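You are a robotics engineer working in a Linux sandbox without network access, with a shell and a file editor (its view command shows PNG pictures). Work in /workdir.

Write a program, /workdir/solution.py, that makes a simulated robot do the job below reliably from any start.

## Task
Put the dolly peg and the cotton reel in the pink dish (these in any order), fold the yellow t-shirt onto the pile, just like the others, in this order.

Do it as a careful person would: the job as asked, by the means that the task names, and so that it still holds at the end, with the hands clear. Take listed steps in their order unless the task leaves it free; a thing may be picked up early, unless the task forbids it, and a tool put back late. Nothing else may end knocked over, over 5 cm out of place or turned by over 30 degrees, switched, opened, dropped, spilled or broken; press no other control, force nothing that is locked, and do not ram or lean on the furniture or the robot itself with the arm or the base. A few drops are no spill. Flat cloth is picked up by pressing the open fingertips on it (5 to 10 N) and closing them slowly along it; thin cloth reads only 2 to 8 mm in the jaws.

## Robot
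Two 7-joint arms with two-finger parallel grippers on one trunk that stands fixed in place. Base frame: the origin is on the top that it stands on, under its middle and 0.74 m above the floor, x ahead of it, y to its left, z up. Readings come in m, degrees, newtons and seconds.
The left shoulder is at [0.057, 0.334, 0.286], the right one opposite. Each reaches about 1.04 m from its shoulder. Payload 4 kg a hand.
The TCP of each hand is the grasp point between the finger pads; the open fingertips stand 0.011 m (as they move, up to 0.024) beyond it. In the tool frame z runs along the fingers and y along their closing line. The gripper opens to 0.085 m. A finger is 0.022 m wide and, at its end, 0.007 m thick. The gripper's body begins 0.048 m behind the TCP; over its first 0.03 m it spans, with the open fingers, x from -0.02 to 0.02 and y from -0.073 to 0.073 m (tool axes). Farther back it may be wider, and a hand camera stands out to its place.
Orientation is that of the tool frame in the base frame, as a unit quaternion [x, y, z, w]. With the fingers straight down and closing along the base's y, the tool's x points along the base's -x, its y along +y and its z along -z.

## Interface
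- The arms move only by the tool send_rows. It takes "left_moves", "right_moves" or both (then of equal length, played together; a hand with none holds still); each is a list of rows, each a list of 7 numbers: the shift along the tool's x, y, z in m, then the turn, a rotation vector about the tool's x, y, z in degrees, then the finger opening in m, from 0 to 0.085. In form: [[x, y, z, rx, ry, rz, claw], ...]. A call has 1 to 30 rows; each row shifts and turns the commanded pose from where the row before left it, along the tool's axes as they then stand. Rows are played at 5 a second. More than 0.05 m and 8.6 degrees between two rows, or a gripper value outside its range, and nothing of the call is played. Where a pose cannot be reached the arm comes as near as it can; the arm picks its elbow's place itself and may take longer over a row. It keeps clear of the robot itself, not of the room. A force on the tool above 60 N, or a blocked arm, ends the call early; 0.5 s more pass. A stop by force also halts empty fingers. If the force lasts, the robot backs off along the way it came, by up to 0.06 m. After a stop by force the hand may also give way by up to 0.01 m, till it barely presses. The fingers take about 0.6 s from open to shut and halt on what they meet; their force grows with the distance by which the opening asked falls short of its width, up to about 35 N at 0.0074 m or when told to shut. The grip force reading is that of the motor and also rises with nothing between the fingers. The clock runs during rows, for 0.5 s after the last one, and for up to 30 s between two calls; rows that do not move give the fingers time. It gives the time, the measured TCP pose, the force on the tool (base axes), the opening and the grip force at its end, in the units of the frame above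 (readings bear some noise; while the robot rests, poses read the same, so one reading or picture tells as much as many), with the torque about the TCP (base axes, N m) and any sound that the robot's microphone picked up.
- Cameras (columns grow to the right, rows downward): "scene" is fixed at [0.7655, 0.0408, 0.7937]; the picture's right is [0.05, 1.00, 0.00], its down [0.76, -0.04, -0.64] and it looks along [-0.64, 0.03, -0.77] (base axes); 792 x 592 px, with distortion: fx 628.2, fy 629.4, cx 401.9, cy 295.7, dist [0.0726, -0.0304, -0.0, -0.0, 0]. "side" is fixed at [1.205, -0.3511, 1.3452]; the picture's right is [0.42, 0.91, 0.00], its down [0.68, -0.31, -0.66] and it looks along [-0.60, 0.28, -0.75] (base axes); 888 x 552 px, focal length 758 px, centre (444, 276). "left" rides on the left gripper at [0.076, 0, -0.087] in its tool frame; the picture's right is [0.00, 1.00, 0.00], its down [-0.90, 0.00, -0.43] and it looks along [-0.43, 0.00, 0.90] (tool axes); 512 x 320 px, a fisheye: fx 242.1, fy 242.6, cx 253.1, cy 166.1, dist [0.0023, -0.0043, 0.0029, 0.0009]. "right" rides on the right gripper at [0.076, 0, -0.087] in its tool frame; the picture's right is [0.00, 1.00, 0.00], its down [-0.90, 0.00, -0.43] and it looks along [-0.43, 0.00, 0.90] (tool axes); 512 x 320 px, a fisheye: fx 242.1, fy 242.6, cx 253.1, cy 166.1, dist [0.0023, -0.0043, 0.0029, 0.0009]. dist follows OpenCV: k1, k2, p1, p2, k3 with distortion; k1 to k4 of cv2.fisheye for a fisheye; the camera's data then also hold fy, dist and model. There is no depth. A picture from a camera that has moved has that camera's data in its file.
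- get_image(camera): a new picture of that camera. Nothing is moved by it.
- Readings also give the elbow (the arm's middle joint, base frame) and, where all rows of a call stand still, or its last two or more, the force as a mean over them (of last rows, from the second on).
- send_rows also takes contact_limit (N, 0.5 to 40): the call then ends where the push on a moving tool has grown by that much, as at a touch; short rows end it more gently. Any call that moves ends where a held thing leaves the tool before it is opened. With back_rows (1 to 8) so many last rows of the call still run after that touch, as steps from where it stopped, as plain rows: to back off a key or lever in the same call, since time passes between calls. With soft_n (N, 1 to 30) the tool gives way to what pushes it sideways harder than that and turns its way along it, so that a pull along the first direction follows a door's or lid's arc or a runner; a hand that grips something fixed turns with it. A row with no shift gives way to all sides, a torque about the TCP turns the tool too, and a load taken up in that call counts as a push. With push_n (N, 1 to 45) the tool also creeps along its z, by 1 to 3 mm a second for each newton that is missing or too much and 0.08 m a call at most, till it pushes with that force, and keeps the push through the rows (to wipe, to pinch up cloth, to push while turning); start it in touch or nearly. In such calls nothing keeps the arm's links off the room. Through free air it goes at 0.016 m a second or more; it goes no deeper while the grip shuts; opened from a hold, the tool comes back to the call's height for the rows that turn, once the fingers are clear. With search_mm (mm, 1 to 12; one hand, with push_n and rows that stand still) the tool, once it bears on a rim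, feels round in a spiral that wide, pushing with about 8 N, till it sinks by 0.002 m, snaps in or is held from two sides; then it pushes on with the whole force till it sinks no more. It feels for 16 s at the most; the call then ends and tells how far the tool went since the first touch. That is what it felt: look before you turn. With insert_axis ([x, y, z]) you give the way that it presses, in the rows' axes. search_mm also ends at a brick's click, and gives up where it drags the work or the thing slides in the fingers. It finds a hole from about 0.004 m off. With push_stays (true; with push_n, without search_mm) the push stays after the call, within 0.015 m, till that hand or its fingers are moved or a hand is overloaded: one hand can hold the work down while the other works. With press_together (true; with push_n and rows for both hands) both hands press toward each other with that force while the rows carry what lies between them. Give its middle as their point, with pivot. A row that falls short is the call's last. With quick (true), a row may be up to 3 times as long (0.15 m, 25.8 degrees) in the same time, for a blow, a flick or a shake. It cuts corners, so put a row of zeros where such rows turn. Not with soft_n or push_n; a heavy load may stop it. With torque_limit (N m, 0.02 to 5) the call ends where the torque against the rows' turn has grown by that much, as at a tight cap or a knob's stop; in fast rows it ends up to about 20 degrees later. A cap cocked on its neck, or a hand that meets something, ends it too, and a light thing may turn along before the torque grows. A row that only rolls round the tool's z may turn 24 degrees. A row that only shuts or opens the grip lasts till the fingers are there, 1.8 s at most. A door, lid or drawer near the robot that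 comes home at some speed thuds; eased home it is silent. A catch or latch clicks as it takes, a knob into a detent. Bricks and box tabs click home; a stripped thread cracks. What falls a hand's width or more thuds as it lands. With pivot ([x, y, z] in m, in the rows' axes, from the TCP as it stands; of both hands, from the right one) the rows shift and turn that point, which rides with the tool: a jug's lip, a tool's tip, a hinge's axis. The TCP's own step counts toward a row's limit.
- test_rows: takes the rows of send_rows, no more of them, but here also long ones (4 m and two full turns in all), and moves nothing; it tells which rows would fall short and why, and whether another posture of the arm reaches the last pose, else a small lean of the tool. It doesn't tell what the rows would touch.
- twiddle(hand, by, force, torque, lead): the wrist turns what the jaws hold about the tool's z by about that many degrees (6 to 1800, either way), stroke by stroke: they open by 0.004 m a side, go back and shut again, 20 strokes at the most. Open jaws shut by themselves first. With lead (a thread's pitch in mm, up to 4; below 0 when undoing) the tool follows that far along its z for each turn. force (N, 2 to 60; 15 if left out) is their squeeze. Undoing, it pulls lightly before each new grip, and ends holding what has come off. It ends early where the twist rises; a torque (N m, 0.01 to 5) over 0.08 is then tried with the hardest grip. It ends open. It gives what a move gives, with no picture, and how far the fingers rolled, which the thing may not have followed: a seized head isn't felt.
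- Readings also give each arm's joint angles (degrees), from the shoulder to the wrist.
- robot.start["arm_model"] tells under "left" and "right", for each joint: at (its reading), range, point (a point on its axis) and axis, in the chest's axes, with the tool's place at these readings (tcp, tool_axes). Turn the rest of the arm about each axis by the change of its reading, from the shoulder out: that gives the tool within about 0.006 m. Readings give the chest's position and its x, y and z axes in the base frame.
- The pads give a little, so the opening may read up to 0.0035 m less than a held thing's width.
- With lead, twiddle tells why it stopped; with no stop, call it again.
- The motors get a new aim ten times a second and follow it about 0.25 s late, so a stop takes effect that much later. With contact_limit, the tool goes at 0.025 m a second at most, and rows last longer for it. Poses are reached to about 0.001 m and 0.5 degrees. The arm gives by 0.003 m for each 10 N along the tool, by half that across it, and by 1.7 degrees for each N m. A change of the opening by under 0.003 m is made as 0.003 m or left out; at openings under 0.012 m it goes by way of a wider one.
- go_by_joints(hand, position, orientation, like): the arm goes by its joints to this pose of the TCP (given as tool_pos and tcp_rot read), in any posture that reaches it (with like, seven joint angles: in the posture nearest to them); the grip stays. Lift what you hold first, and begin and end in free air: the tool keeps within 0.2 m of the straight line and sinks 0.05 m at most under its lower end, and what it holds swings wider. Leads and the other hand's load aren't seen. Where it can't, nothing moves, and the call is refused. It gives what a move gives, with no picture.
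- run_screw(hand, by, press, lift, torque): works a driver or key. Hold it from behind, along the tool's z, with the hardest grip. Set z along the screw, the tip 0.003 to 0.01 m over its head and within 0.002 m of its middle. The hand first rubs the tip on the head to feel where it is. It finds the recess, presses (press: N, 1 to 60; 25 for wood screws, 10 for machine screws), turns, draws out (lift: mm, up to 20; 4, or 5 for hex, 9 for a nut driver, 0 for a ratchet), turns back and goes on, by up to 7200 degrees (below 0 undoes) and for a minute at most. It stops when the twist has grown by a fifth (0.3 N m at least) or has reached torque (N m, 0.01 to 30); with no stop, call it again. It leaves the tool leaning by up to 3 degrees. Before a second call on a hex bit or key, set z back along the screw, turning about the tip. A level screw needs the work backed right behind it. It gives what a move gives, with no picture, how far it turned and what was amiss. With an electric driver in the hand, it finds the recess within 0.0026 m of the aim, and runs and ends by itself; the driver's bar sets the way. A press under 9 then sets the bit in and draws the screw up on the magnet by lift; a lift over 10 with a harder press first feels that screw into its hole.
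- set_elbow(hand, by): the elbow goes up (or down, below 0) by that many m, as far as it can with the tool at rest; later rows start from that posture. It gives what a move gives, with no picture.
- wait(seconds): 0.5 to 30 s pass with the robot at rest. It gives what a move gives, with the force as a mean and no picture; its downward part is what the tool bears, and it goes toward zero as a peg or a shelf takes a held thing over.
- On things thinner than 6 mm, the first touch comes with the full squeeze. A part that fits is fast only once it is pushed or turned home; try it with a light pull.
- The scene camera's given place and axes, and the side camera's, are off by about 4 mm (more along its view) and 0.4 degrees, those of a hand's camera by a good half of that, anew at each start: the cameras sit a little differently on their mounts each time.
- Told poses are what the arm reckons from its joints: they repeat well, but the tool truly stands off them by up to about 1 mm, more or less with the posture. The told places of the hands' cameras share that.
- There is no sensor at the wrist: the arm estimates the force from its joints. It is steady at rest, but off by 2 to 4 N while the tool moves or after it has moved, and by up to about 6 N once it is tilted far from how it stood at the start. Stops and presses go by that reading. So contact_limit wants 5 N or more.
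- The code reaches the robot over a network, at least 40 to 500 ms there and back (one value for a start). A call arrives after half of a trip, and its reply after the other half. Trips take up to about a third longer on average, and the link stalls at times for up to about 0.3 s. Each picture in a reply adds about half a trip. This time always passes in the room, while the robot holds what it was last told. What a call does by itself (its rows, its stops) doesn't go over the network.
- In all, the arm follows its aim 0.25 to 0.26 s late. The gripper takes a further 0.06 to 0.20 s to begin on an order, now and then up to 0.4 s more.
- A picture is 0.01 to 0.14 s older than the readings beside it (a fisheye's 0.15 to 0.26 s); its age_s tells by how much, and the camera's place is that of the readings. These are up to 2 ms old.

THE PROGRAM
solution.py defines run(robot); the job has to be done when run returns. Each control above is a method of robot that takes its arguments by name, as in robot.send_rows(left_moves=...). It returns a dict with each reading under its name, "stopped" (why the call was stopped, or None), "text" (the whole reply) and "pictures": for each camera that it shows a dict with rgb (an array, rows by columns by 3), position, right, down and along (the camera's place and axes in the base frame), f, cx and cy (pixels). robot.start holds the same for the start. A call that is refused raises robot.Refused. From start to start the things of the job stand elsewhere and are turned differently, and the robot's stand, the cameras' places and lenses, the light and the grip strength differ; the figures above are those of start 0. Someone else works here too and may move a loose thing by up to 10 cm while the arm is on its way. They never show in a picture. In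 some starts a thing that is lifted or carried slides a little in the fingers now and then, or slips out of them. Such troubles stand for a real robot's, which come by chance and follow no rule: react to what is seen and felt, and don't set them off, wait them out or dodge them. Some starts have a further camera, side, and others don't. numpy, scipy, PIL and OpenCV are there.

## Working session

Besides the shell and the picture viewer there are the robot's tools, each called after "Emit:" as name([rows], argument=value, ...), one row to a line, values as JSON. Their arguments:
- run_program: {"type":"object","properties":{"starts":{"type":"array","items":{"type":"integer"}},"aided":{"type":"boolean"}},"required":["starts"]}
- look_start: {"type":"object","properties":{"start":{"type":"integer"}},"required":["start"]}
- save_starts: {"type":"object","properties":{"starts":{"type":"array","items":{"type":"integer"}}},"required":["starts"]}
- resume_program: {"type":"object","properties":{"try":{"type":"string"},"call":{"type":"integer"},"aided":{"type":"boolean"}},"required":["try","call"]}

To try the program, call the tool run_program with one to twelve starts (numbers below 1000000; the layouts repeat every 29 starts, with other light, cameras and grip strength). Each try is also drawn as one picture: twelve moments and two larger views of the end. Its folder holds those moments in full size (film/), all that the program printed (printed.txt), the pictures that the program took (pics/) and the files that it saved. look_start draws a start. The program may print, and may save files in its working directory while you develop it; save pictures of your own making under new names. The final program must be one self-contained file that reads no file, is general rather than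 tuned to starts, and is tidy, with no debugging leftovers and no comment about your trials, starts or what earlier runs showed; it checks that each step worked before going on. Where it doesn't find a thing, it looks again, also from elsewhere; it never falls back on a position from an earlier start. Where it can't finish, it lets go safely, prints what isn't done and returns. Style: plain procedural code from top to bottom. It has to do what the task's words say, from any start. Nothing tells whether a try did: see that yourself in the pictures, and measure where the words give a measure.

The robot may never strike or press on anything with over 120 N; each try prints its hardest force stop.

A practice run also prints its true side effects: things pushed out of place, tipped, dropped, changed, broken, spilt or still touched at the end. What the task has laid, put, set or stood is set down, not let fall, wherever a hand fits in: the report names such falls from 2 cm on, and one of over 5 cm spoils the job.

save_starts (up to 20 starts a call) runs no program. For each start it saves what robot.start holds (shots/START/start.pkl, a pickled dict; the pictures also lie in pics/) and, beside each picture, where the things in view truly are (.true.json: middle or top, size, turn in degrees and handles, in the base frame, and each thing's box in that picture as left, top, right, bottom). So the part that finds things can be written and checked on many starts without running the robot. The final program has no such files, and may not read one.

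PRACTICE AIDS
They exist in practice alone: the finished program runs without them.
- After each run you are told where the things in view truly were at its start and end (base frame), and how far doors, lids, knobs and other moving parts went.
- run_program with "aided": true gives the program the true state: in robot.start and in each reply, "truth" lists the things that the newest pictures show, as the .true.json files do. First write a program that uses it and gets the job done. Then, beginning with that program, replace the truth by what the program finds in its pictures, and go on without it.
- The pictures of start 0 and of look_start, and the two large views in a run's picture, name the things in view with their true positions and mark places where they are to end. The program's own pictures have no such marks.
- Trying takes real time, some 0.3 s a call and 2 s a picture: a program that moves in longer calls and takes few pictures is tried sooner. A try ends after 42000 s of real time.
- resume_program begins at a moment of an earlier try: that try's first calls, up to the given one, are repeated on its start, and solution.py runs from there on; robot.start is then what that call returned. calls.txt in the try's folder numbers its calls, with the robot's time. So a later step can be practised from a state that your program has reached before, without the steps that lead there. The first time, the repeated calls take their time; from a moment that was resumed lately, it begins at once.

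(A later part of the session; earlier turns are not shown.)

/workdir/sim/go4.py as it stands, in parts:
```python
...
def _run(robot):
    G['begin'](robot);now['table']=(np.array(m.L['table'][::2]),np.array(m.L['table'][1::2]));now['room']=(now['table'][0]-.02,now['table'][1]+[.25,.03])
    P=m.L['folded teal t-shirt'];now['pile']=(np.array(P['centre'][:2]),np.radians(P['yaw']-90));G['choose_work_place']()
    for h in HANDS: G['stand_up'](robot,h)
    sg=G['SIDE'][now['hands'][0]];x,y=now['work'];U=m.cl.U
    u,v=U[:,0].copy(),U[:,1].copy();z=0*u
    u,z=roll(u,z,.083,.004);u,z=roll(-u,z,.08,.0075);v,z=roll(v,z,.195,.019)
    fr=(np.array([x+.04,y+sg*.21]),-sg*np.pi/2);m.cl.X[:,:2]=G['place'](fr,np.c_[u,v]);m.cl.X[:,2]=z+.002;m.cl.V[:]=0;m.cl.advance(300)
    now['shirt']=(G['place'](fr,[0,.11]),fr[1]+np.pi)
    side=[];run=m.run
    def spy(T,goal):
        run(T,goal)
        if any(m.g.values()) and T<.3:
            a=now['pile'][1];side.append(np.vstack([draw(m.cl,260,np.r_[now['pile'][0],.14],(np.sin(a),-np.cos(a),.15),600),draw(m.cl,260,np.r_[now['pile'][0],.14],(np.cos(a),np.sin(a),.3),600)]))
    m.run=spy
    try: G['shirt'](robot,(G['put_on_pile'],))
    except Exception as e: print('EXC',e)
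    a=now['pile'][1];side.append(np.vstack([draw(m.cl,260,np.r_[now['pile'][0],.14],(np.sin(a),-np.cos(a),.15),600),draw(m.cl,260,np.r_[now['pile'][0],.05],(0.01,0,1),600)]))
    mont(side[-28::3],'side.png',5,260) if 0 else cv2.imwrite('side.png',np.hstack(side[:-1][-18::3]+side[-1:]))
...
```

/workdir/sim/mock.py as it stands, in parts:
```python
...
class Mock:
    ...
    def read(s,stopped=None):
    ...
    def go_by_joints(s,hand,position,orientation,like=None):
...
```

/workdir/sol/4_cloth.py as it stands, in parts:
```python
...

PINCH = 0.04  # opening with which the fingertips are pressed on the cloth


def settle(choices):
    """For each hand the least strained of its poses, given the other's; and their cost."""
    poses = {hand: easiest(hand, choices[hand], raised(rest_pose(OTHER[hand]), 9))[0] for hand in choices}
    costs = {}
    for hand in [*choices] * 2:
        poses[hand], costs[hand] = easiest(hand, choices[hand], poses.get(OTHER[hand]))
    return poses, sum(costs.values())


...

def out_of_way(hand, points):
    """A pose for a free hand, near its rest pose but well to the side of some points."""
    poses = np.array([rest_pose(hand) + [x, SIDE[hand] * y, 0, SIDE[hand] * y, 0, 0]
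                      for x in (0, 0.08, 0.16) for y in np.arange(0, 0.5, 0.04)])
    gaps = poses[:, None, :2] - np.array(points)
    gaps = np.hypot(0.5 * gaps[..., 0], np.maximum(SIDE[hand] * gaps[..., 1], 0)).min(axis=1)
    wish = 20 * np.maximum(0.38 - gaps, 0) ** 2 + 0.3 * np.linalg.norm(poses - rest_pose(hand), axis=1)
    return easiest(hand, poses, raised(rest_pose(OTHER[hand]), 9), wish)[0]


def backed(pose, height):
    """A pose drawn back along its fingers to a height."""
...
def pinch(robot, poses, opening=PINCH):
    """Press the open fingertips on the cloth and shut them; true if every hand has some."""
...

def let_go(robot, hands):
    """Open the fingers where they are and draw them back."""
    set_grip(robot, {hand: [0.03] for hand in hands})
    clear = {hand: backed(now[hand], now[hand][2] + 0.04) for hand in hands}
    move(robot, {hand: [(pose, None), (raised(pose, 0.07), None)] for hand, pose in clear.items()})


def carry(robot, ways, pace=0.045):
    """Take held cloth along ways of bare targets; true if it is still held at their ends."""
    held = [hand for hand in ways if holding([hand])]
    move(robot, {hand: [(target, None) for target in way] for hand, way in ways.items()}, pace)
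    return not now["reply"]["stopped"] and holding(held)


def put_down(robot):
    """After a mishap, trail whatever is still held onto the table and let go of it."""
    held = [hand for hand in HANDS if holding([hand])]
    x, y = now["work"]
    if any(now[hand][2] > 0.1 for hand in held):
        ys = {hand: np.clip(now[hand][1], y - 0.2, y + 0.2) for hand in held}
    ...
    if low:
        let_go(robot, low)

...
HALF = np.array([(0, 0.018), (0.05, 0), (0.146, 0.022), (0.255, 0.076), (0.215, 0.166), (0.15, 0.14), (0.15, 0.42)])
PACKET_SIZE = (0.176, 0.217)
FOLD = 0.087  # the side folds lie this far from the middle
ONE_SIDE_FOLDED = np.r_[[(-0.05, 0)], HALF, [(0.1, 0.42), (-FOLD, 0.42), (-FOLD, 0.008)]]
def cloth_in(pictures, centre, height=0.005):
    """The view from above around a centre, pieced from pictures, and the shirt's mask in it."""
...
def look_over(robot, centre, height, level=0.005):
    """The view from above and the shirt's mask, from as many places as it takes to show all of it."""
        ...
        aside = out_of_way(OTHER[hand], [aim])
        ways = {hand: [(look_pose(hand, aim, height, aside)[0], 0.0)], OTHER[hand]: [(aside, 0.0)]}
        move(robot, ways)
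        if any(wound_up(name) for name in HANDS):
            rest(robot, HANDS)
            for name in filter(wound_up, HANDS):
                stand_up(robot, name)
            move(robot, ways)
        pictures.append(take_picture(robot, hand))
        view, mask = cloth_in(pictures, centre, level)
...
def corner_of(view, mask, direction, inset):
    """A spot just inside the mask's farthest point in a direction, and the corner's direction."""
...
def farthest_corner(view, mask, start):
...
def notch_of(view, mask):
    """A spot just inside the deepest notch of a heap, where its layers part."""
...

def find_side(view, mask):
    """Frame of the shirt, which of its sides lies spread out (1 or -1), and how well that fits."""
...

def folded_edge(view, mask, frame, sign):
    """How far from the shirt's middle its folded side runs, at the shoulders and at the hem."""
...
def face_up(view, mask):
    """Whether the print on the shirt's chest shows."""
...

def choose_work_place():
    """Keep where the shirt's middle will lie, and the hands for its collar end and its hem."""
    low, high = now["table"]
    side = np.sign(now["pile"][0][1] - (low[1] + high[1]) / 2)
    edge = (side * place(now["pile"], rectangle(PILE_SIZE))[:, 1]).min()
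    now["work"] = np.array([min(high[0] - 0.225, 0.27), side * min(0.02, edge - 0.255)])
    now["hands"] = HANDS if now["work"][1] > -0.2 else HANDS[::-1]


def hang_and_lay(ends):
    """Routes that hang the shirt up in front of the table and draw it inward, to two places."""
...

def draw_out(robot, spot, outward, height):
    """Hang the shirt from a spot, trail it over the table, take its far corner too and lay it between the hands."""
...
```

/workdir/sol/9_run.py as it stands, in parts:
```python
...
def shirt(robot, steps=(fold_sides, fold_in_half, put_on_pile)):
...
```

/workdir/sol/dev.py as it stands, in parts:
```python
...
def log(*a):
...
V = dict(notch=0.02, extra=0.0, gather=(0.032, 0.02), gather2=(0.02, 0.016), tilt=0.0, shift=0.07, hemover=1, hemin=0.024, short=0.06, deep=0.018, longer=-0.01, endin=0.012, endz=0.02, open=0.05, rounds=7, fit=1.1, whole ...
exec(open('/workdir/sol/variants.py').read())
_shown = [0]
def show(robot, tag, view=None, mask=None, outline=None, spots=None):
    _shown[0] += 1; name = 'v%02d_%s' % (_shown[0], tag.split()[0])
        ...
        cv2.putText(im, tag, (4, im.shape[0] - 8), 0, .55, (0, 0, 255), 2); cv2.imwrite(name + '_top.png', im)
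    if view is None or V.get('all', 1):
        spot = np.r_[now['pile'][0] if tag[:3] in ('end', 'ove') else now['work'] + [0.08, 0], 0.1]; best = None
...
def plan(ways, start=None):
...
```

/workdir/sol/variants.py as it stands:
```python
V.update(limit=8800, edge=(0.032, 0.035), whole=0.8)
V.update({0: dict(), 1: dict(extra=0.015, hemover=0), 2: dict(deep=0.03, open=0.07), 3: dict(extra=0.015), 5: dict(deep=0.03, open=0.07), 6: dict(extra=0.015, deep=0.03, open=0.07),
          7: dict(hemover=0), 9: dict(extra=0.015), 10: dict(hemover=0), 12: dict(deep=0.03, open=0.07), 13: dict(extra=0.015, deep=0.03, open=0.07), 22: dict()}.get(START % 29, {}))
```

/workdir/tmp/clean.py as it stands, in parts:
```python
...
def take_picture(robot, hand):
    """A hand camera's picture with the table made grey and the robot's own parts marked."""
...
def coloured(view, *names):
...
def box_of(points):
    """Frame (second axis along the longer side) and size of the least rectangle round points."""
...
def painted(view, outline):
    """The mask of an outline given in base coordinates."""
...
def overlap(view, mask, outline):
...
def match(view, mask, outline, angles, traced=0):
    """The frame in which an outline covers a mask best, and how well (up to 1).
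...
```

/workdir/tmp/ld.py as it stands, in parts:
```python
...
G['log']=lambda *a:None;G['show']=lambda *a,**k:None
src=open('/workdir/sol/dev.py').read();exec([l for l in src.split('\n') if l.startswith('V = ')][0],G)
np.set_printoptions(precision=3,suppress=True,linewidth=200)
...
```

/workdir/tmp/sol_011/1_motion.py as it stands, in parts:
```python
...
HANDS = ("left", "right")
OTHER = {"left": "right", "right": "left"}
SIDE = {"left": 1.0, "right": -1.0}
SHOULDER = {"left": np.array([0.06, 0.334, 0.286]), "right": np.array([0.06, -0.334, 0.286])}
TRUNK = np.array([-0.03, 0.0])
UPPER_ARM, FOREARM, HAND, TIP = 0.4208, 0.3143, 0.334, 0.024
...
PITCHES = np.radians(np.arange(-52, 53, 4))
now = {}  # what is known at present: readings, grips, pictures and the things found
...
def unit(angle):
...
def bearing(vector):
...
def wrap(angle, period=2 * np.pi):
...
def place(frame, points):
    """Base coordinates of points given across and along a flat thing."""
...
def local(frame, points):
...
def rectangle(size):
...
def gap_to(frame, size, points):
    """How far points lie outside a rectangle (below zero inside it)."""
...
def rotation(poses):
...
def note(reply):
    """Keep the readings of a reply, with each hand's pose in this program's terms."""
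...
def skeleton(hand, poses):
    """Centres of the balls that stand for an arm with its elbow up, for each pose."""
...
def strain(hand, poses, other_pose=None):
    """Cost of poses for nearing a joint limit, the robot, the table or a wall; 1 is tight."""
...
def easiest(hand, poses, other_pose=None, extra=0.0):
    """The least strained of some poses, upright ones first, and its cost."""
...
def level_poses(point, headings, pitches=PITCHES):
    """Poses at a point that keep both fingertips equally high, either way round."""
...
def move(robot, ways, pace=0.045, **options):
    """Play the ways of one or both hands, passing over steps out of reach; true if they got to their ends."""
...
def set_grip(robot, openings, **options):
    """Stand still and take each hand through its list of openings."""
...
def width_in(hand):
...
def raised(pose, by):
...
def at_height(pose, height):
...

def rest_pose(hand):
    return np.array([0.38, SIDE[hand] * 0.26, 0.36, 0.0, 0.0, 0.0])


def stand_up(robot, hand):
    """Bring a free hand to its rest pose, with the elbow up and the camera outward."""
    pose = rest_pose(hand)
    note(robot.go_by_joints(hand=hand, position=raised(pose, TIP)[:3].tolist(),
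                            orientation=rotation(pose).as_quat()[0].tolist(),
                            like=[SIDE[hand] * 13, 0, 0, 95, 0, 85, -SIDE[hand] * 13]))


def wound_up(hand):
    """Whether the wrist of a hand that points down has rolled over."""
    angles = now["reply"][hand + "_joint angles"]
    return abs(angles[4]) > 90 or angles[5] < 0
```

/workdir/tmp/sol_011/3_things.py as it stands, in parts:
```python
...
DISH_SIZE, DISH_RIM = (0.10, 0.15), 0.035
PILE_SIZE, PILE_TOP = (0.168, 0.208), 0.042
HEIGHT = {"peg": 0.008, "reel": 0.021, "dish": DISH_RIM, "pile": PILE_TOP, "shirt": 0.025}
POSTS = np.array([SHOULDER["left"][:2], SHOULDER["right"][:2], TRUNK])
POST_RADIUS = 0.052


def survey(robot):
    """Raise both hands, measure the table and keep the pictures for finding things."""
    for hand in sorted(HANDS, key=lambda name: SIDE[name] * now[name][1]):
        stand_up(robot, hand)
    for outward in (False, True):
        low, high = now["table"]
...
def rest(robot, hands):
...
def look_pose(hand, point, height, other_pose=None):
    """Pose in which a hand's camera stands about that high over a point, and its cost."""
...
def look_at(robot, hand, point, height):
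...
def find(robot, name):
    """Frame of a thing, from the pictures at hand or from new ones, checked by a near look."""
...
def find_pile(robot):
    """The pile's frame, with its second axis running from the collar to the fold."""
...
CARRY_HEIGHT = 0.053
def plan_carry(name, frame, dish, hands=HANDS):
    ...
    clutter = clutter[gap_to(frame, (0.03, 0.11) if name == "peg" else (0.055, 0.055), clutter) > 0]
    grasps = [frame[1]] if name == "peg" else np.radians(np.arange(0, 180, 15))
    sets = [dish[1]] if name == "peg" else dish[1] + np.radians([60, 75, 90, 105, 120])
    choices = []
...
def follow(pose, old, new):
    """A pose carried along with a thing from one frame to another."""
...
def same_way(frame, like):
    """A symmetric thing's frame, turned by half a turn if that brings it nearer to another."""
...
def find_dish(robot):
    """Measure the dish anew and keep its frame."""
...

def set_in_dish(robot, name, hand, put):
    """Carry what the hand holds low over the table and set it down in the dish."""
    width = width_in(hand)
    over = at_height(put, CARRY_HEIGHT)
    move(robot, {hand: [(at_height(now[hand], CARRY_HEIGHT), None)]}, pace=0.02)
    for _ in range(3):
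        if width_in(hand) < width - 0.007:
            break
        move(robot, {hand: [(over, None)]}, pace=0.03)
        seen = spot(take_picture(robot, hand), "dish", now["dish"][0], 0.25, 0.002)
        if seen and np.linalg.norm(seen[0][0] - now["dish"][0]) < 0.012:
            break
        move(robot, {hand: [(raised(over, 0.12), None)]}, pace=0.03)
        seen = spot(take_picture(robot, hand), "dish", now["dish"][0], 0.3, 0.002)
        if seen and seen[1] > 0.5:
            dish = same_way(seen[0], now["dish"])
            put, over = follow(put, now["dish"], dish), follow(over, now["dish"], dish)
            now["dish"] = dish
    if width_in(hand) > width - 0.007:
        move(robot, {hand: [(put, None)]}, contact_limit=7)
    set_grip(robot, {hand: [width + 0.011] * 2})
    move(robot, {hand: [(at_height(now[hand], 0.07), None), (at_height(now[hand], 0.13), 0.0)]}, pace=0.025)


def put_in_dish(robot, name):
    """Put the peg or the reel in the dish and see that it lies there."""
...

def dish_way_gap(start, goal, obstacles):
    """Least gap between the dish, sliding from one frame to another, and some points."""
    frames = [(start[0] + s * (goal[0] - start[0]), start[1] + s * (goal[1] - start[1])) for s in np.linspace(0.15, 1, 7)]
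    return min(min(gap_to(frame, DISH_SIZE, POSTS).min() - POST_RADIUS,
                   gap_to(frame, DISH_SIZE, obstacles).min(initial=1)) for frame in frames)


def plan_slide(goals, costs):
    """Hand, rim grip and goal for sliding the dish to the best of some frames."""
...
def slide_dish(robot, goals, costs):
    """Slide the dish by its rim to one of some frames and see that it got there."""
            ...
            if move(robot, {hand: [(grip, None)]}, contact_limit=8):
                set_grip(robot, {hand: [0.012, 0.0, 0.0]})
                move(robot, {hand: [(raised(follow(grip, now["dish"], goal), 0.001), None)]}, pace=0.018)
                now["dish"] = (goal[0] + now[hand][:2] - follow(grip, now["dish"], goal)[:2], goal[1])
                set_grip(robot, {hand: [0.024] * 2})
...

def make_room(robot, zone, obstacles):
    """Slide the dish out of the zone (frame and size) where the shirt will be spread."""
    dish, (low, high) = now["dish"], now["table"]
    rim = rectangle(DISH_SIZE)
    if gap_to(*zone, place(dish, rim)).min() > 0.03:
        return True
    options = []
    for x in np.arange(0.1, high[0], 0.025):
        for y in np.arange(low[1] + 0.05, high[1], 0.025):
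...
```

```bash
cd /workdir; cp -r sol tmp/sol012; python - <<'E'
import re
def sub(f,a,b):
    s=open(f).read();assert s.count(a)==1,(f,a,s.count(a));open(f,'w').write(s.replace(a,b))
def between(f,a,b,new):
    s=open(f).read();i=s.index(a);j=s.index(b,i) if b else len(s);open(f,'w').write(s[:i]+new+s[j:])
f='sol/1_motion.py'
between(f,'def rest_pose',None,'''def rest_pose(hand):
    return np.array([0.46, SIDE[hand] * 0.26, 0.36, 0.0, 0.0, 0.0])


def stand_up(robot, hand, pose):
    """Bring a free hand to a pose high over the table, with the elbow up and the wrist unwound."""
    outward = bearing(skeleton(hand, pose)[0, 6] - SHOULDER[hand])
    swing, roll = -SIDE[hand] * np.degrees([outward, pose[3] - outward])
    try:
        note(robot.go_by_joints(hand=hand, position=(pose[:3] - TIP * rotation(pose).apply([0, 0, 1])[0]).tolist(),
                                orientation=rotation(pose).as_quat()[0].tolist(), like=[swing, 10, 0, 95, 0, 75, roll]))
    except robot.Refused:
        move(robot, {hand: [(pose, None)]})


def unwind(robot):
    """Set right each raised arm whose elbow has sunk to the side or whose wrist has rolled over."""
    for hand in HANDS:
        angles = now["reply"][hand + "_joint angles"]
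        if now[hand][2] > 0.17 and (abs(angles[2]) > 25 or abs(angles[4]) > 90 or angles[5] < 0):
            stand_up(robot, hand, now[hand])
''')
f='sol/3_things.py'
sub(f,'''        stand_up(robot, hand)
''','''        stand_up(robot, hand, rest_pose(hand))
''')
sub(f,'''                     for hand in hands})

''','''                     for hand in hands})
        unwind(robot)

''')
sub(f,'''POSTS = np.array([SHOULDER["left"][:2], SHOULDER["right"][:2], TRUNK])
POST_RADIUS = 0.052
''','''POSTS = np.concatenate([centre[:2] + 0.052 * unit(np.arange(0, 6.28, 0.3)).T for centre in (*SHOULDER.values(), TRUNK)])
''')
sub(f,'''    grasps = [frame[1]] if name == "peg" else np.radians(np.arange(0, 180, 15))
''','''    lying = name == "peg" or coloured(view, "blue")[gap_to(frame, (0.012, 0.012), view["xy"]) < 0].mean() > 0.7
    grasps = [frame[1]] if lying else np.radians(np.arange(0, 180, 15))
''')
between(f,'def set_in_dish','def put_in_dish','''def set_in_dish(robot, name, hand, put):
    """Carry what the hand holds low over the table and set it down in the dish."""
    width = width_in(hand)
    move(robot, {hand: [(at_height(now[hand], CARRY_HEIGHT), None)]}, pace=0.02)
    for height in (CARRY_HEIGHT, 0.17, 0.17, 0.17):
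        if width_in(hand) < width - 0.007:
            break
        move(robot, {hand: [(at_height(put, height), None)]}, pace=0.03)
        seen = spot(take_picture(robot, hand), "dish", now["dish"][0], 0.3, 0.002)
        if seen and np.linalg.norm(seen[0][0] - now["dish"][0]) < 0.012:
            break
        if seen and seen[1] > 0.5 and height > CARRY_HEIGHT:
            dish = same_way(seen[0], now["dish"])
            put, now["dish"] = follow(put, now["dish"], dish), dish
    if now[hand][2] > CARRY_HEIGHT + 0.02:
        move(robot, {hand: [(at_height(put, CARRY_HEIGHT), None)]}, pace=0.03)
    for limit in (8, 11, 14):
        if width_in(hand) > width - 0.007 and now[hand][2] > put[2] + 0.007:
            move(robot, {hand: [(put, None)]}, contact_limit=limit)
    set_grip(robot, {hand: [width + 0.011] * 2})
    move(robot, {hand: [(at_height(now[hand], 0.07), None), (at_height(now[hand], 0.13), 0.0)]}, pace=0.025)


''')
between(f,'def dish_way_gap','def plan_slide','''def dish_way_gap(start, goal, obstacles):
    """Least gap between the dish, sliding from one frame to another, and some points."""
    return min(gap_to((start[0] + share * (goal[0] - start[0]), start[1] + share * (goal[1] - start[1])),
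                      DISH_SIZE, obstacles).min() for share in np.linspace(0.15, 1, 7))


''')
sub(f,'''                set_grip(robot, {hand: [0.012, 0.0, 0.0]})
''','''                set_grip(robot, {hand: [0.012, 0.0, 0.0]})
                now["dish stood"].append(now["dish"])
''')
sub(f,'''def make_room(robot, zone, obstacles):
    """Slide the dish out of the zone (frame and size) where the shirt will be spread."""
    dish, (low, high) = now["dish"], now["table"]
    rim = rectangle(DISH_SIZE)
    if gap_to(*zone, place(dish, rim)).min() > 0.03:
        return True
    options = []
''','''def make_room(robot, zone, shirt):
    """Slide the dish out of a zone (frame and size), clear of the points of the shirt."""
    dish, (low, high) = now["dish"], now["table"]
    rim, corners = rectangle(DISH_SIZE), place(now["pile"], rectangle(PACKET_SIZE))
    if gap_to(*zone, place(dish, rim)).min() > 0.03:
        return True
    obstacles = np.concatenate([shirt, POSTS, *np.linspace(corners, np.roll(corners, 1, axis=0), 12)])
    options = []
''')
sub(f,'''PILE_SIZE, PILE_TOP = (0.168, 0.208), 0.042
''','''PILE_SIZE, PACKET_SIZE, PILE_TOP = (0.168, 0.208), (0.176, 0.217), 0.042  # its flat top, and its outline
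''')
open(f,'a').write('''

def bring_dish_back(robot, shirt=None):
    """Slide the dish back the way it came, unless points of the shirt lie near that way."""
    stops = [now["dish"], *now["dish stood"][::-1]]
    if shirt is not None and any(dish_way_gap(*leg, shirt) < 0.03 for leg in zip(stops, stops[1:])):
        return False
    if len(stops) > 1 and not (find_dish(robot) and all(slide_dish(robot, [stop], [0]) for stop in stops[1:])):
        del now["dish stood"][len(stops) - 1:]
        return False
    now["dish stood"].clear()
    return True
''')

f='sol/4_cloth.py'
between(f,'def settle','def out_of_way','''def settle(choices, extras):
    """For each hand the least strained of its poses, given the other's; and their cost."""
    poses = {hand: easiest(hand, choices[hand], raised(rest_pose(OTHER[hand]), 9), extras)[0] for hand in choices}
    costs = {}
    for hand in [*choices] * 2:
        poses[hand], costs[hand] = easiest(hand, choices[hand], poses[OTHER[hand]], extras)
    return poses, sum(costs.values())


def plan_pair(spots, heading, routes, orders, skews=(0,), tilt=(0, 0)):
    """Cost and poses for both hands to pinch two spots, and their ways from there.

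    A route lists places, each with the hand's turn by then. The pinch may be askew to the heading
    by one of the skews, which the hand undoes as it rises; a tilt makes one fingertip bear first.
    """
    skew, pitch = (grid.ravel() for grid in np.meshgrid(np.radians(skews), PITCHES))
    starts = []
    for hands in orders:
        for flips in ((0, 0), (0, 1), (1, 0), (1, 1)):
            choices, square = {}, {}
            for hand, spot, flip in zip(hands, spots, flips):
                outward = bearing(spot[:2] - SHOULDER[hand][:2])
                roll = wrap(heading - outward, np.pi)
                square[hand] = outward + roll - flip * np.pi * np.sign(roll)
                ahead, closing = unit(square[hand] + skew).T, unit(square[hand] + skew + np.pi / 2).T
                lean = pitch[:, None] * ahead + np.linalg.norm(tilt) * np.sign(closing @ tilt)[:, None] * closing
                choices[hand] = np.c_[np.tile(spot, (len(skew), 1)), square[hand] + skew, lean]
            takes, cost = settle(choices, 0.8 * skew ** 2)
            ways = {hand: np.array(route) for hand, route in zip(hands, routes)}
            for hand, way in ways.items():
                risen = np.minimum(np.maximum.accumulate(way[:, 2]) / 0.2, 1)
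                way[:, 3] += takes[hand][3] + risen * (square[hand] - takes[hand][3])
            starts.append((cost + 0.02 * sum((takes[hand][3] - now[hand][3]) ** 2 for hand in hands), takes, ways))
    best = (np.inf,)
    for cost, takes, ways in sorted(starts, key=lambda entry: entry[0]):
        if cost < best[0]:
            tracks = plan({hand: [(target, None) for target in way] for hand, way in ways.items()}, takes)
            cost += max(sum(strain(hand, tracks[hand][k, :6], tracks[OTHER[hand]][k, :6])[0] for hand in HANDS)
                        for k in range(len(tracks["left"])))
            cost += 0.3 * sum((tracks[hand][-1, 4:6] ** 2).sum() for hand in HANDS)
            best = min(best, (cost, takes, ways), key=lambda entry: entry[0])
    log('pair %.2f' % best[0], *[f'{h} {best[1][h]} -> {best[2][h][-1]}' for h in best[1]])
    return best


''')
sub(f,'for x in (0, 0.08, 0.16) for y','for x in (-0.04, 0, 0.08) for y')
between(f,'def let_go','def carry','''def let_go(robot, hands, sweep=(0, 0)):
    """Open the fingers where they are, brush them along by a sweep and draw them back."""
    set_grip(robot, {hand: [0.03] for hand in hands})
    swept = {hand: now[hand] + [*sweep, 0, 0, 0, 0] for hand in hands}
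    clear = {hand: backed(pose, pose[2] + 0.04) for hand, pose in swept.items()}
    move(robot, {hand: [(swept[hand], None), (clear[hand], None), (raised(clear[hand], 0.07), None)] for hand in hands})


''')
sub(f,'''def put_down(robot):''','''def lay_down(robot, ways, pace, sweep):
    """Carry cloth to the ends of the ways and let go, brushing the pinched edge onward."""
    if not carry(robot, ways, pace):
        return False
    let_go(robot, HANDS, sweep * unit(bearing(sum(way[-1] - way[-2] for way in ways.values()))))
    return True


def put_down(robot):''')
sub(f,'''PACKET_SIZE = (0.176, 0.217)
''','')
sub(f,'''        ways = {hand: [(look_pose(hand, aim, height, aside)[0], 0.0)], OTHER[hand]: [(aside, 0.0)]}
        move(robot, ways)
        if any(wound_up(name) for name in HANDS):
            rest(robot, HANDS)
            for name in filter(wound_up, HANDS):
                stand_up(robot, name)
            move(robot, ways)
''','''        move(robot, {hand: [(look_pose(hand, aim, height, aside)[0], 0.0)], OTHER[hand]: [(aside, 0.0)]})
        unwind(robot)
''')
between(f,'def find_side','def folded_edge','''def find_side(view, mask, near):
    """The shirt's frame and the spots to pinch its far sleeve and hem corner, if that side lies spread out.

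    The collar is looked for on the left if near is 1, and on the right if it is -1.
    """
    coarse = {key: value if key == "cell" else value[::2, ::2] for key, value in view.items()}
    coarse["cell"] *= 2
    far = np.array([-near, 1])
    outline = np.insert(ONE_SIDE_FOLDED, 7, (0.15, 0.3), axis=0) * far
    frame, _ = match(coarse, mask[::2, ::2], outline, np.radians(np.arange(-78, 79, 6) - near * 90), 8)
    frame, fit = match(view, mask, outline, frame[1] + np.radians(np.arange(-4, 4.1, 1)), 8)
    armpit = painted(view, place(frame, np.array([(0.16, 0.155), (0.21, 0.178), (0.16, 0.3)]) * far))
    spots = []
    for corner, direction, reach in ((HALF[3], (0.94, -0.34), 0.09), (HALF[6], (0.6, 0.8), 0.15)):
        close = mask & (np.linalg.norm(view["xy"] - place(frame, corner * far), axis=-1) < reach)
        close &= view["xy"][..., 0] < now["table"][1][0] - 0.006
        if not close.any():
            return None
        spots.append(corner_of(view, close, place((0, frame[1]), direction * far), 0.018)[0])
    covered = (armpit & mask).sum() / max(armpit.sum(), 1)
    show(robot0(), 'side %d %.2f %.2f %.3f' % (near, fit, covered, np.linalg.norm(spots[0] - spots[1])), view, mask, place(frame, ONE_SIDE_FOLDED * far), spots, cam=near == SIDE[now["hands"][0]])
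    if fit > (0.54 if covered < 0.3 else 0.63) and np.linalg.norm(spots[0] - spots[1]) > 0.24:
        return frame, np.array(spots)
    return None


''')
between(f,'def choose_work_place','def hang_and_lay','''def choose_work_place():
    """Keep where the shirt's middle will lie, and the hands for its collar end and its hem."""
    low, high = now["table"]
    side = np.sign(now["pile"][0][1] - (low[1] + high[1]) / 2)
    y = side * min(0.02, (side * place(now["pile"], rectangle(PILE_SIZE))[:, 1]).min() - 0.255)
    now["work"] = np.array([np.clip(high[0] - 0.258, 0.21 if abs(y) < 0.08 else 0.25, 0.27), y])
    now["hands"] = HANDS if y > -0.2 else HANDS[::-1]


''')
between(f,'def draw_out',None,'''def trail(robot, spot, outward, height):
    """Hang the shirt from a spot and trail it over the table; gives its far corner, or None."""
    (first, second), (x, y) = now["hands"], now["work"]
    side = SIDE[first]
    start, end = np.array([[x + 0.08, y - side * 0.19], [x + 0.08, y + side * 0.24]])
    aside = out_of_way(second, [spot, start])
    height += PILE_TOP * (gap_to(now["pile"], PACKET_SIZE, spot) < 0.02)
    pose, _ = easiest(first, level_poses([*spot, height], outward + np.radians([-30, -15, 0, 15, 30])), aside)
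    move(robot, {first: [(at_height(now[first], max(now[first][2], 0.2)), None)], second: [(aside, None)]})
    unwind(robot)
    way = [[*spot, 0.15], [*(0.6 * spot + 0.4 * start), 0.42], [*start, 0.56], [*start, 0.44], [*end, 0.05]]
    if not (pinch(robot, {first: pose}) and carry(robot, {first: way})):
        return None
    view, mask = cloth_in([look_at(robot, second, start + [0, side * 0.06], 0.36)], now["work"], 0.01)
    if mask.any(): show(robot, 'trail %.3f' % np.linalg.norm(farthest_corner(view, mask, now[first][:2])[0] - now[first][:2]), view, mask)
    return farthest_corner(view, mask, now[first][:2]) if mask.any() else None


def draw_out(robot, spot, outward, height):
    """Trail the shirt till it hangs at full length, take its far corner too and lay it between the hands."""
    (first, second), (x, y) = now["hands"], now["work"]
    corner = trail(robot, spot, outward, height)
    for _ in range(2):
        if corner and np.linalg.norm(corner[0] - now[first][:2]) < V["long"]:
            let_go(robot, [first])
            corner = trail(robot, *corner, 0.01)
    if corner is None:
        return
    pose, _ = easiest(second, level_poses([*corner[0], 0.008], corner[1] + np.radians([-20, 0, 20])))
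    if pinch(robot, {second: pose}):
        span = min(np.linalg.norm(now[first][:3] - now[second][:3]) - 0.02, 0.46)
        routes = hang_and_lay(np.array([[max(x - 0.09, 0.15), y + SIDE[hand] * span / 2] for hand in HANDS]))
        carry(robot, {hand: [at_height(now[hand][:3], 0.1), *route] for hand, route in zip(HANDS, routes)})


def fold_over(frame, sign, grips):
    """Routes that lay a side of the shirt over its middle, for fingertips at two places on it."""
    return [[[*place(frame, [sign * (FOLD + 0.005), along]), max(0.9 * (across - FOLD), 0.01) + 0.008],
             [*place(frame, [sign * (2 * FOLD - across), along]), 0.018]] for across, along in grips]


def lay_flat(robot, frame, spots):
    """Hang the shirt by its far sleeve and hem corner, lay it flat the other way up and fold that side in."""
    near, (x, y) = SIDE[now["hands"][0]], now["work"]
    sleeve = np.clip(-near * local(frame, spots[0])[0] - 0.013, 0.165, V["sleeve"])
    grips = np.array([(sleeve, 0.085), V["hem"]])
    goal = (np.array([x, y + near * 0.21]), -near * np.pi / 2)
    turn = wrap(goal[1] - frame[1])
    routes = [[[*spot, 0.1, 0]] + [[*point, turn] for point in lay + fold] for spot, lay, fold in
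              zip(spots, hang_and_lay(place(goal, grips * [near, 1])), fold_over(goal, near, grips))]
    _, takes, ways = plan_pair(np.c_[spots, [0.008] * 2], frame[1], routes, [now["hands"]])
    log('grips', grips.ravel(), 'goal', goal)
    if pinch(robot, takes) and carry(robot, {hand: way[:4] for hand, way in ways.items()}):
        if carry(robot, {hand: way[4:-2] for hand, way in ways.items()}):
            show(robot, 'laid')
            lay_down(robot, {hand: way[-2:] for hand, way in ways.items()}, 0.03, V["sweep1"])


# ---------------------------------------------------------------- folding

def time_left():
    return now["reply"]["time"] < TIME_ALLOWED


def fold_far_side(robot, frame, spots, edge):
    """Draw the shirt outward by its open side and fold that in, abreast of the other fold."""
    far = -SIDE[now["hands"][0]]
    ends = place(frame, [[far * (FOLD - edge[0]), 0], [far * min(FOLD - edge[1], 0), 0.42]])
    frame = (ends[0], bearing(ends[1] - ends[0]))
    grips = local(frame, spots) * [far, 1] - np.c_[V["gather2"], (0, 0)]
    shift = max(min(now["table"][1][0] - 0.17, 0.33) - ends[:, 0].mean(), 0.03)
    goal = (frame[0] + [shift, 0], frame[1])
    routes = [[[*point, 0] for point in ([*spot, 0.018], [*place(goal, grip * [far, 1]), 0.018], *fold)]
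              for spot, grip, fold in zip(spots, grips, fold_over(goal, far, grips))]
    _, takes, ways = plan_pair(np.c_[spots, [0.008] * 2], frame[1], routes, [now["hands"]])
    now["shirt"] = (place(goal, [0, 0.21]), goal[1])
    return pinch(robot, takes) and lay_down(robot, ways, 0.035, V["sweep1"])


def fold_sides(robot, view, mask):
    """Spread the shirt face down, as often as it takes, and fold both its sides in."""
    near = SIDE[now["hands"][0]]
    while mask.any() and time_left():
        middle = view["xy"][mask].mean(axis=0)
        corner, outward = farthest_corner(view, mask, middle)
        heaped = np.linalg.norm(corner - middle) < 0.13
        side = None if heaped else find_side(view, mask, near)
        if heaped:
            draw_out(robot, *notch_of(view, mask), 0.018)
        elif side is None:
            reverse = find_side(view, mask, -near)
            if reverse:
                corner, outward = reverse[1][0], bearing(reverse[1][0] - middle)
            draw_out(robot, corner, outward, 0.012)
        else:
            frame, spots = side
            edge = folded_edge(view, mask, frame, -near)
            whole = overlap(view, mask, place(frame, ONE_SIDE_FOLDED * [-near, 1]))
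            log('LOOK whole %.2f up %d edge %.3f %.3f' % (whole, face_up(view, mask), *edge), (local(frame, spots) * [-near, 1]).ravel(), np.degrees(frame[1]))
            if whole < V["whole"] or face_up(view, mask) or (np.abs(edge - FOLD) > V["edge"]).any():
                lay_flat(robot, frame, spots)
            elif fold_far_side(robot, frame, spots, edge):
                return True
        put_down(robot)
        view, mask = look_over(robot, now["work"] + [0.06, 0], 0.52)
    return False


def measure(view, mask, like):
    """Frame at the middle of a folded shirt, turned about like another, its size and how square it is."""
    points = view["xy"][mask]
    angle = like[1] + wrap(box_of(points)[0][1] - like[1], np.pi / 2)
    low, high = np.percentile(local((0, angle), points), [0.5, 99.5], axis=0)
    return (place((0, angle), (low + high) / 2), angle), high - low, len(points) * view["cell"] ** 2 / np.prod(high - low)


def look_at_folded(robot, height, level, lengths):
    """The points and the size of the partly folded shirt if it is square and of such a length, else None."""
    view, mask = look_over(robot, now["shirt"][0], height, level)
    if not mask.any():
        return None
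    now["shirt"], size, fill = measure(view, mask, now["shirt"])
    show(robot, 'folded %.3f %.3f %.2f' % (*size, fill), view, mask, place(now["shirt"], rectangle(size)))
    if fill > 0.8 and 0.15 < size[0] < V["wide"] and lengths[0] < size[1] < lengths[1]:
        return view["xy"][mask], size
    return None


def fold_in_half(robot):
    """Draw the strip within reach of both hands and lay its hem just short of its collar end."""
    for _ in range(3):
        strip = look_at_folded(robot, 0.5, 0.008, (0.37, 0.46))
        if strip is None:
            return False
        box, (width, length) = now["shirt"], strip[1]
        across, along = local(box, strip[0]).T
        sides = np.percentile(across[np.abs(along - length / 2 + 0.03) < 0.015], [1, 99]) + [V["hemin"], -V["hemin"]]
        spots = [(side, along[np.abs(across - side) < 0.012].max() - 0.024) for side in sides]
        pulls = np.arange(0, max(abs(place(box, [0, -length / 2])[1]) - 0.25, 0.001), 0.01)
        pull = max(pull for pull in pulls if pull == 0 or gap_to(
            now["pile"], PACKET_SIZE, place(box, [(side, pull + 0.02) for side in (-0.09, 0, 0.09)])).min() > 0.015)
        middle = np.percentile(across[along < 0.06 - length / 2], [1, 99]).mean()
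        routes = []
        for sign, spot in zip((-1, 1), spots):
            start = np.add(spot, [0, pull])
            goal = np.array([middle + sign * V["hemspan"], pull - length / 2 + V["short"]])
            route = [(*spot, 0.075), (*start, 0.075)] if pull else [(*(spot - np.array([0, 0.01])), 0.025)]
            route += [(*(start + share * (goal - start)), height)
                      for share, height in ((0.25, 0.12), (0.5, 0.155), (0.75, 0.115), (1, 0.024))]
            routes.append([[*place(box, step[:2]), step[2], 0] for step in route])
        _, takes, ways = plan_pair(np.c_[place(box, spots), [0.01] * 2], box[1] + np.pi / 2, routes,
                                   [HANDS, HANDS[::-1]], (-30, -15, 0, 15, 30))
        if pinch(robot, takes) and lay_down(robot, ways, 0.035, V["sweep2"]):
            now["shirt"] = (place(box, [0, pull - length / 4]), box[1])
            return True
        put_down(robot)
    return False


def routes_to_pile(box, length, grip, hands_apart):
    """Routes that lift the folded shirt by its collar end and draw it onto the pile, collar up."""
    pile, hang = now["pile"], length - grip - V["open"] / 2
    turn, top = wrap(pile[1] + np.pi - box[1]), PILE_TOP + hang + 0.07
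    steps = [(place(box, [0, grip - length / 2 + along]), height, 0) for along, height in ((0.03, 0.06), (0.11, 0.11))]
    begin, first, last = place(box, [0, length / 2 - 0.02]), PACKET_SIZE[1] / 2 + 0.03, length / 2 - hang + V["back"]
    steps += [(begin + share * (place(pile, [0, first]) - begin), top, turn * min(1.5 * share, 1))
              for share in np.linspace(0, 1, 7)]
    steps += [(place(pile, [0, first + share * (last - first)]), PILE_TOP + V["endz"] + rise * (hang - 0.025), turn)
              for share, rise in ((0, 1), (0.37, 0.85), (0.68, 0.55), (0.9, 0.17), (1, 0))]
    return [[[*place((point, box[1] + by), [sign * hands_apart / 2, 0]), height, by] for point, height, by in steps]
            for sign in (-1, 1)]


def put_on_pile(robot):
    """Pinch both halves at the corners of the collar end and lay the shirt on the pile."""
    for grip in V["grips"]:
        packet = look_at_folded(robot, 0.42, 0.015, (0.185, 0.26))
        if packet is None:
            return False
        box, (width, length) = now["shirt"], packet[1]
        across, along = local(box, packet[0]).T
        sides = np.percentile(across[np.abs(along + length / 2 - grip) < 0.015], [1, 99]) + [V["sidein"], -V["sidein"]]
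        spots = place(box, [(side, grip - length / 2) for side in sides])
        routes = routes_to_pile((place(box, [sides.mean(), 0]), box[1]), length, grip, sides[1] - sides[0])
        _, takes, ways = plan_pair(np.c_[spots, [0.012] * 2], box[1] + np.pi / 2, routes, [HANDS, HANDS[::-1]],
                                   range(-45, 46, 15), V["tilt"] * unit(box[1]))
        if pinch(robot, takes, V["open"]) and carry(robot, {hand: way[:2] for hand, way in ways.items()}, 0.03):
            view, mask = cloth_in([take_picture(robot, hand) for hand in HANDS], box[0])
            under = view["known"] & (gap_to((place(box, [0, 0.02 - length / 2]), box[1]), (0.15, 0.025), view["xy"]) < 0)
            show(robot, 'lifted %d %d' % ((mask & under).sum(), under.sum()), view, mask, place((place(box, [0, 0.02 - length / 2]), box[1]), rectangle((0.15, 0.025))))
            if (mask & under).sum() <= 0.5 * under.sum():
                if not carry(robot, {hand: way[2:-5] for hand, way in ways.items()}, 0.035): return False
                show(robot, 'over')
                return lay_down(robot, {hand: way[-5:] for hand, way in ways.items()}, 0.025, V["sweep3"])
            lay_down(robot, {hand: [way[0][:3], at_height(takes[hand], 0.024)[:3]] for hand, way in ways.items()}, 0.03, 0.02)
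        put_down(robot)
    return False


def lies_neatly(robot):
    """Whether the shirt lies on the pile with its edges on the pile's."""
    view, mask = look_over(robot, now["pile"][0], 0.42, PILE_TOP + 0.012)
    if not mask.any():
        return False
    box, size, fill = measure(view, mask, now["pile"])
    low, high = np.percentile(local(now["pile"], view["xy"][mask]), [0.3, 99.7], axis=0)
    off = np.array([-low, high]) - np.array(PACKET_SIZE) / 2
    show(robot, 'end %.3f %.3f %.2f' % (*size, fill), view, mask, place(now['pile'], rectangle(PACKET_SIZE)))
    log('END', off.ravel(), np.degrees(box[1] - now['pile'][1]))
    return fill > 0.85 and np.abs(off).max() < V["off"] and np.abs(size - PACKET_SIZE).max() < V["off"]
''')
sub(f,'''PINCH = 0.04  # opening with which the fingertips are pressed on the cloth
''','''PINCH = 0.04  # opening with which the fingertips are pressed on the cloth
TIME_ALLOWED = 750  # no new attempt at spreading the shirt begins after so many seconds
''')
open('sol/9_run.py','w').write('''

# ---------------------------------------------------------------- the job

def begin(robot):
    now.clear()
    now.update({"grip": {hand: 0.085 for hand in HANDS}, "gain": {}, "pictures": [], "dish stood": [],
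                "table": (np.array([-0.16, -0.4]), np.array([0.5, 0.4])),
                "room": (np.array([-0.2, -0.44]), np.array([0.6, 0.44]))})
    note(robot.start)


def find_shirt(robot):
    """The view from above and the mask of the shirt, wherever and however it lies, or None."""
    frame = find(robot, "shirt")
    return frame and look_over(robot, frame[0], 0.42, 0.02)


def fold_shirt(robot):
    """Fold the shirt onto the pile, starting over till it lies there neatly."""
    while time_left():
        now["pile"] = now.get("pile") or find_pile(robot)
        seen = find_shirt(robot)
        if now["pile"] is None or seen is None:
            return False
        choose_work_place()
        log('pile', now['pile'][0], np.degrees(now['pile'][1]), 'work', now['work'])
        stood = len(now["dish stood"])
        for _ in range(2):
            make_room(robot, ((now["work"] + [0.03, 0], np.pi / 2), (0.6, 0.5)), seen[0]["xy"][seen[1]][::20])
        if len(now["dish stood"]) > stood:
            seen = find_shirt(robot) or seen
        if fold_sides(robot, *seen) and fold_in_half(robot):
            bring_dish_back(robot, place(now["shirt"], np.mgrid[-0.1:0.11:0.02, -0.12:0.13:0.02].reshape(2, -1).T))
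            now["pile"] = find_pile(robot) or now["pile"]
            if put_on_pile(robot) and lies_neatly(robot):
                return True
        log('AGAIN')
        put_down(robot)
        rest(robot, HANDS)
        now["pictures"] = [take_picture(robot, hand) for hand in HANDS] + now["pictures"][2:]
    return False


def run(robot):
    begin(robot)
    survey(robot)
    log('table', now['table'], now['room'])
    undone = []
    for name in ("reel", "peg"):
        if not put_in_dish(robot, name):
            undone.append(f"the {name} is not in the dish")
    if undone or not fold_shirt(robot):
        undone.append("the t-shirt is not folded onto the pile")
    if "dish" in now and not bring_dish_back(robot):
        undone.append("the dish is not back in its place")
    rest(robot, HANDS)
    print("Not done: " + "; ".join(undone) if undone else "Done.")
''')
f='sol/dev.py'
s=open(f).read()
s=re.sub(r'\nV = dict\(.*\n','\nV = dict(notch=0.02, long=0.44, sleeve=0.215, hem=(0.125, 0.41), gather2=(0.02, 0.016), whole=0.8, edge=(0.022, 0.035), wide=0.215, sweep1=0.025, sweep2=0.02, sweep3=0.035, hemin=0.018, hemspan=0.068, short=0.055, grips=(0.047, 0.038, 0.03), sidein=0.027, open=0.055, tilt=0.09, back=0.0, endz=0.02, off=0.03)\n',s)
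s=s.replace('def show(robot, tag, view=None, mask=None, outline=None, spots=None):','def robot0(): return SPY\ndef show(robot, tag, view=None, mask=None, outline=None, spots=None, cam=True):').replace("if view is None or V.get('all', 1):","if cam:")
open(f,'w').write(s)
open('sol/variants.py','w').write('V.update(limit=12000)\n')
E
sh sol/build.sh; sed -i "s/G\['stand_up'\](robot,h)/G['stand_up'](robot,h,G['rest_pose'](h))/" sim/go*.py; sed -i "s/^G\['log'\]=.*/G['log']=lambda *a:None;G['show']=lambda *a,**k:None;G['robot0']=lambda:None/" tmp/ld.py
```

```text
(no output)
```

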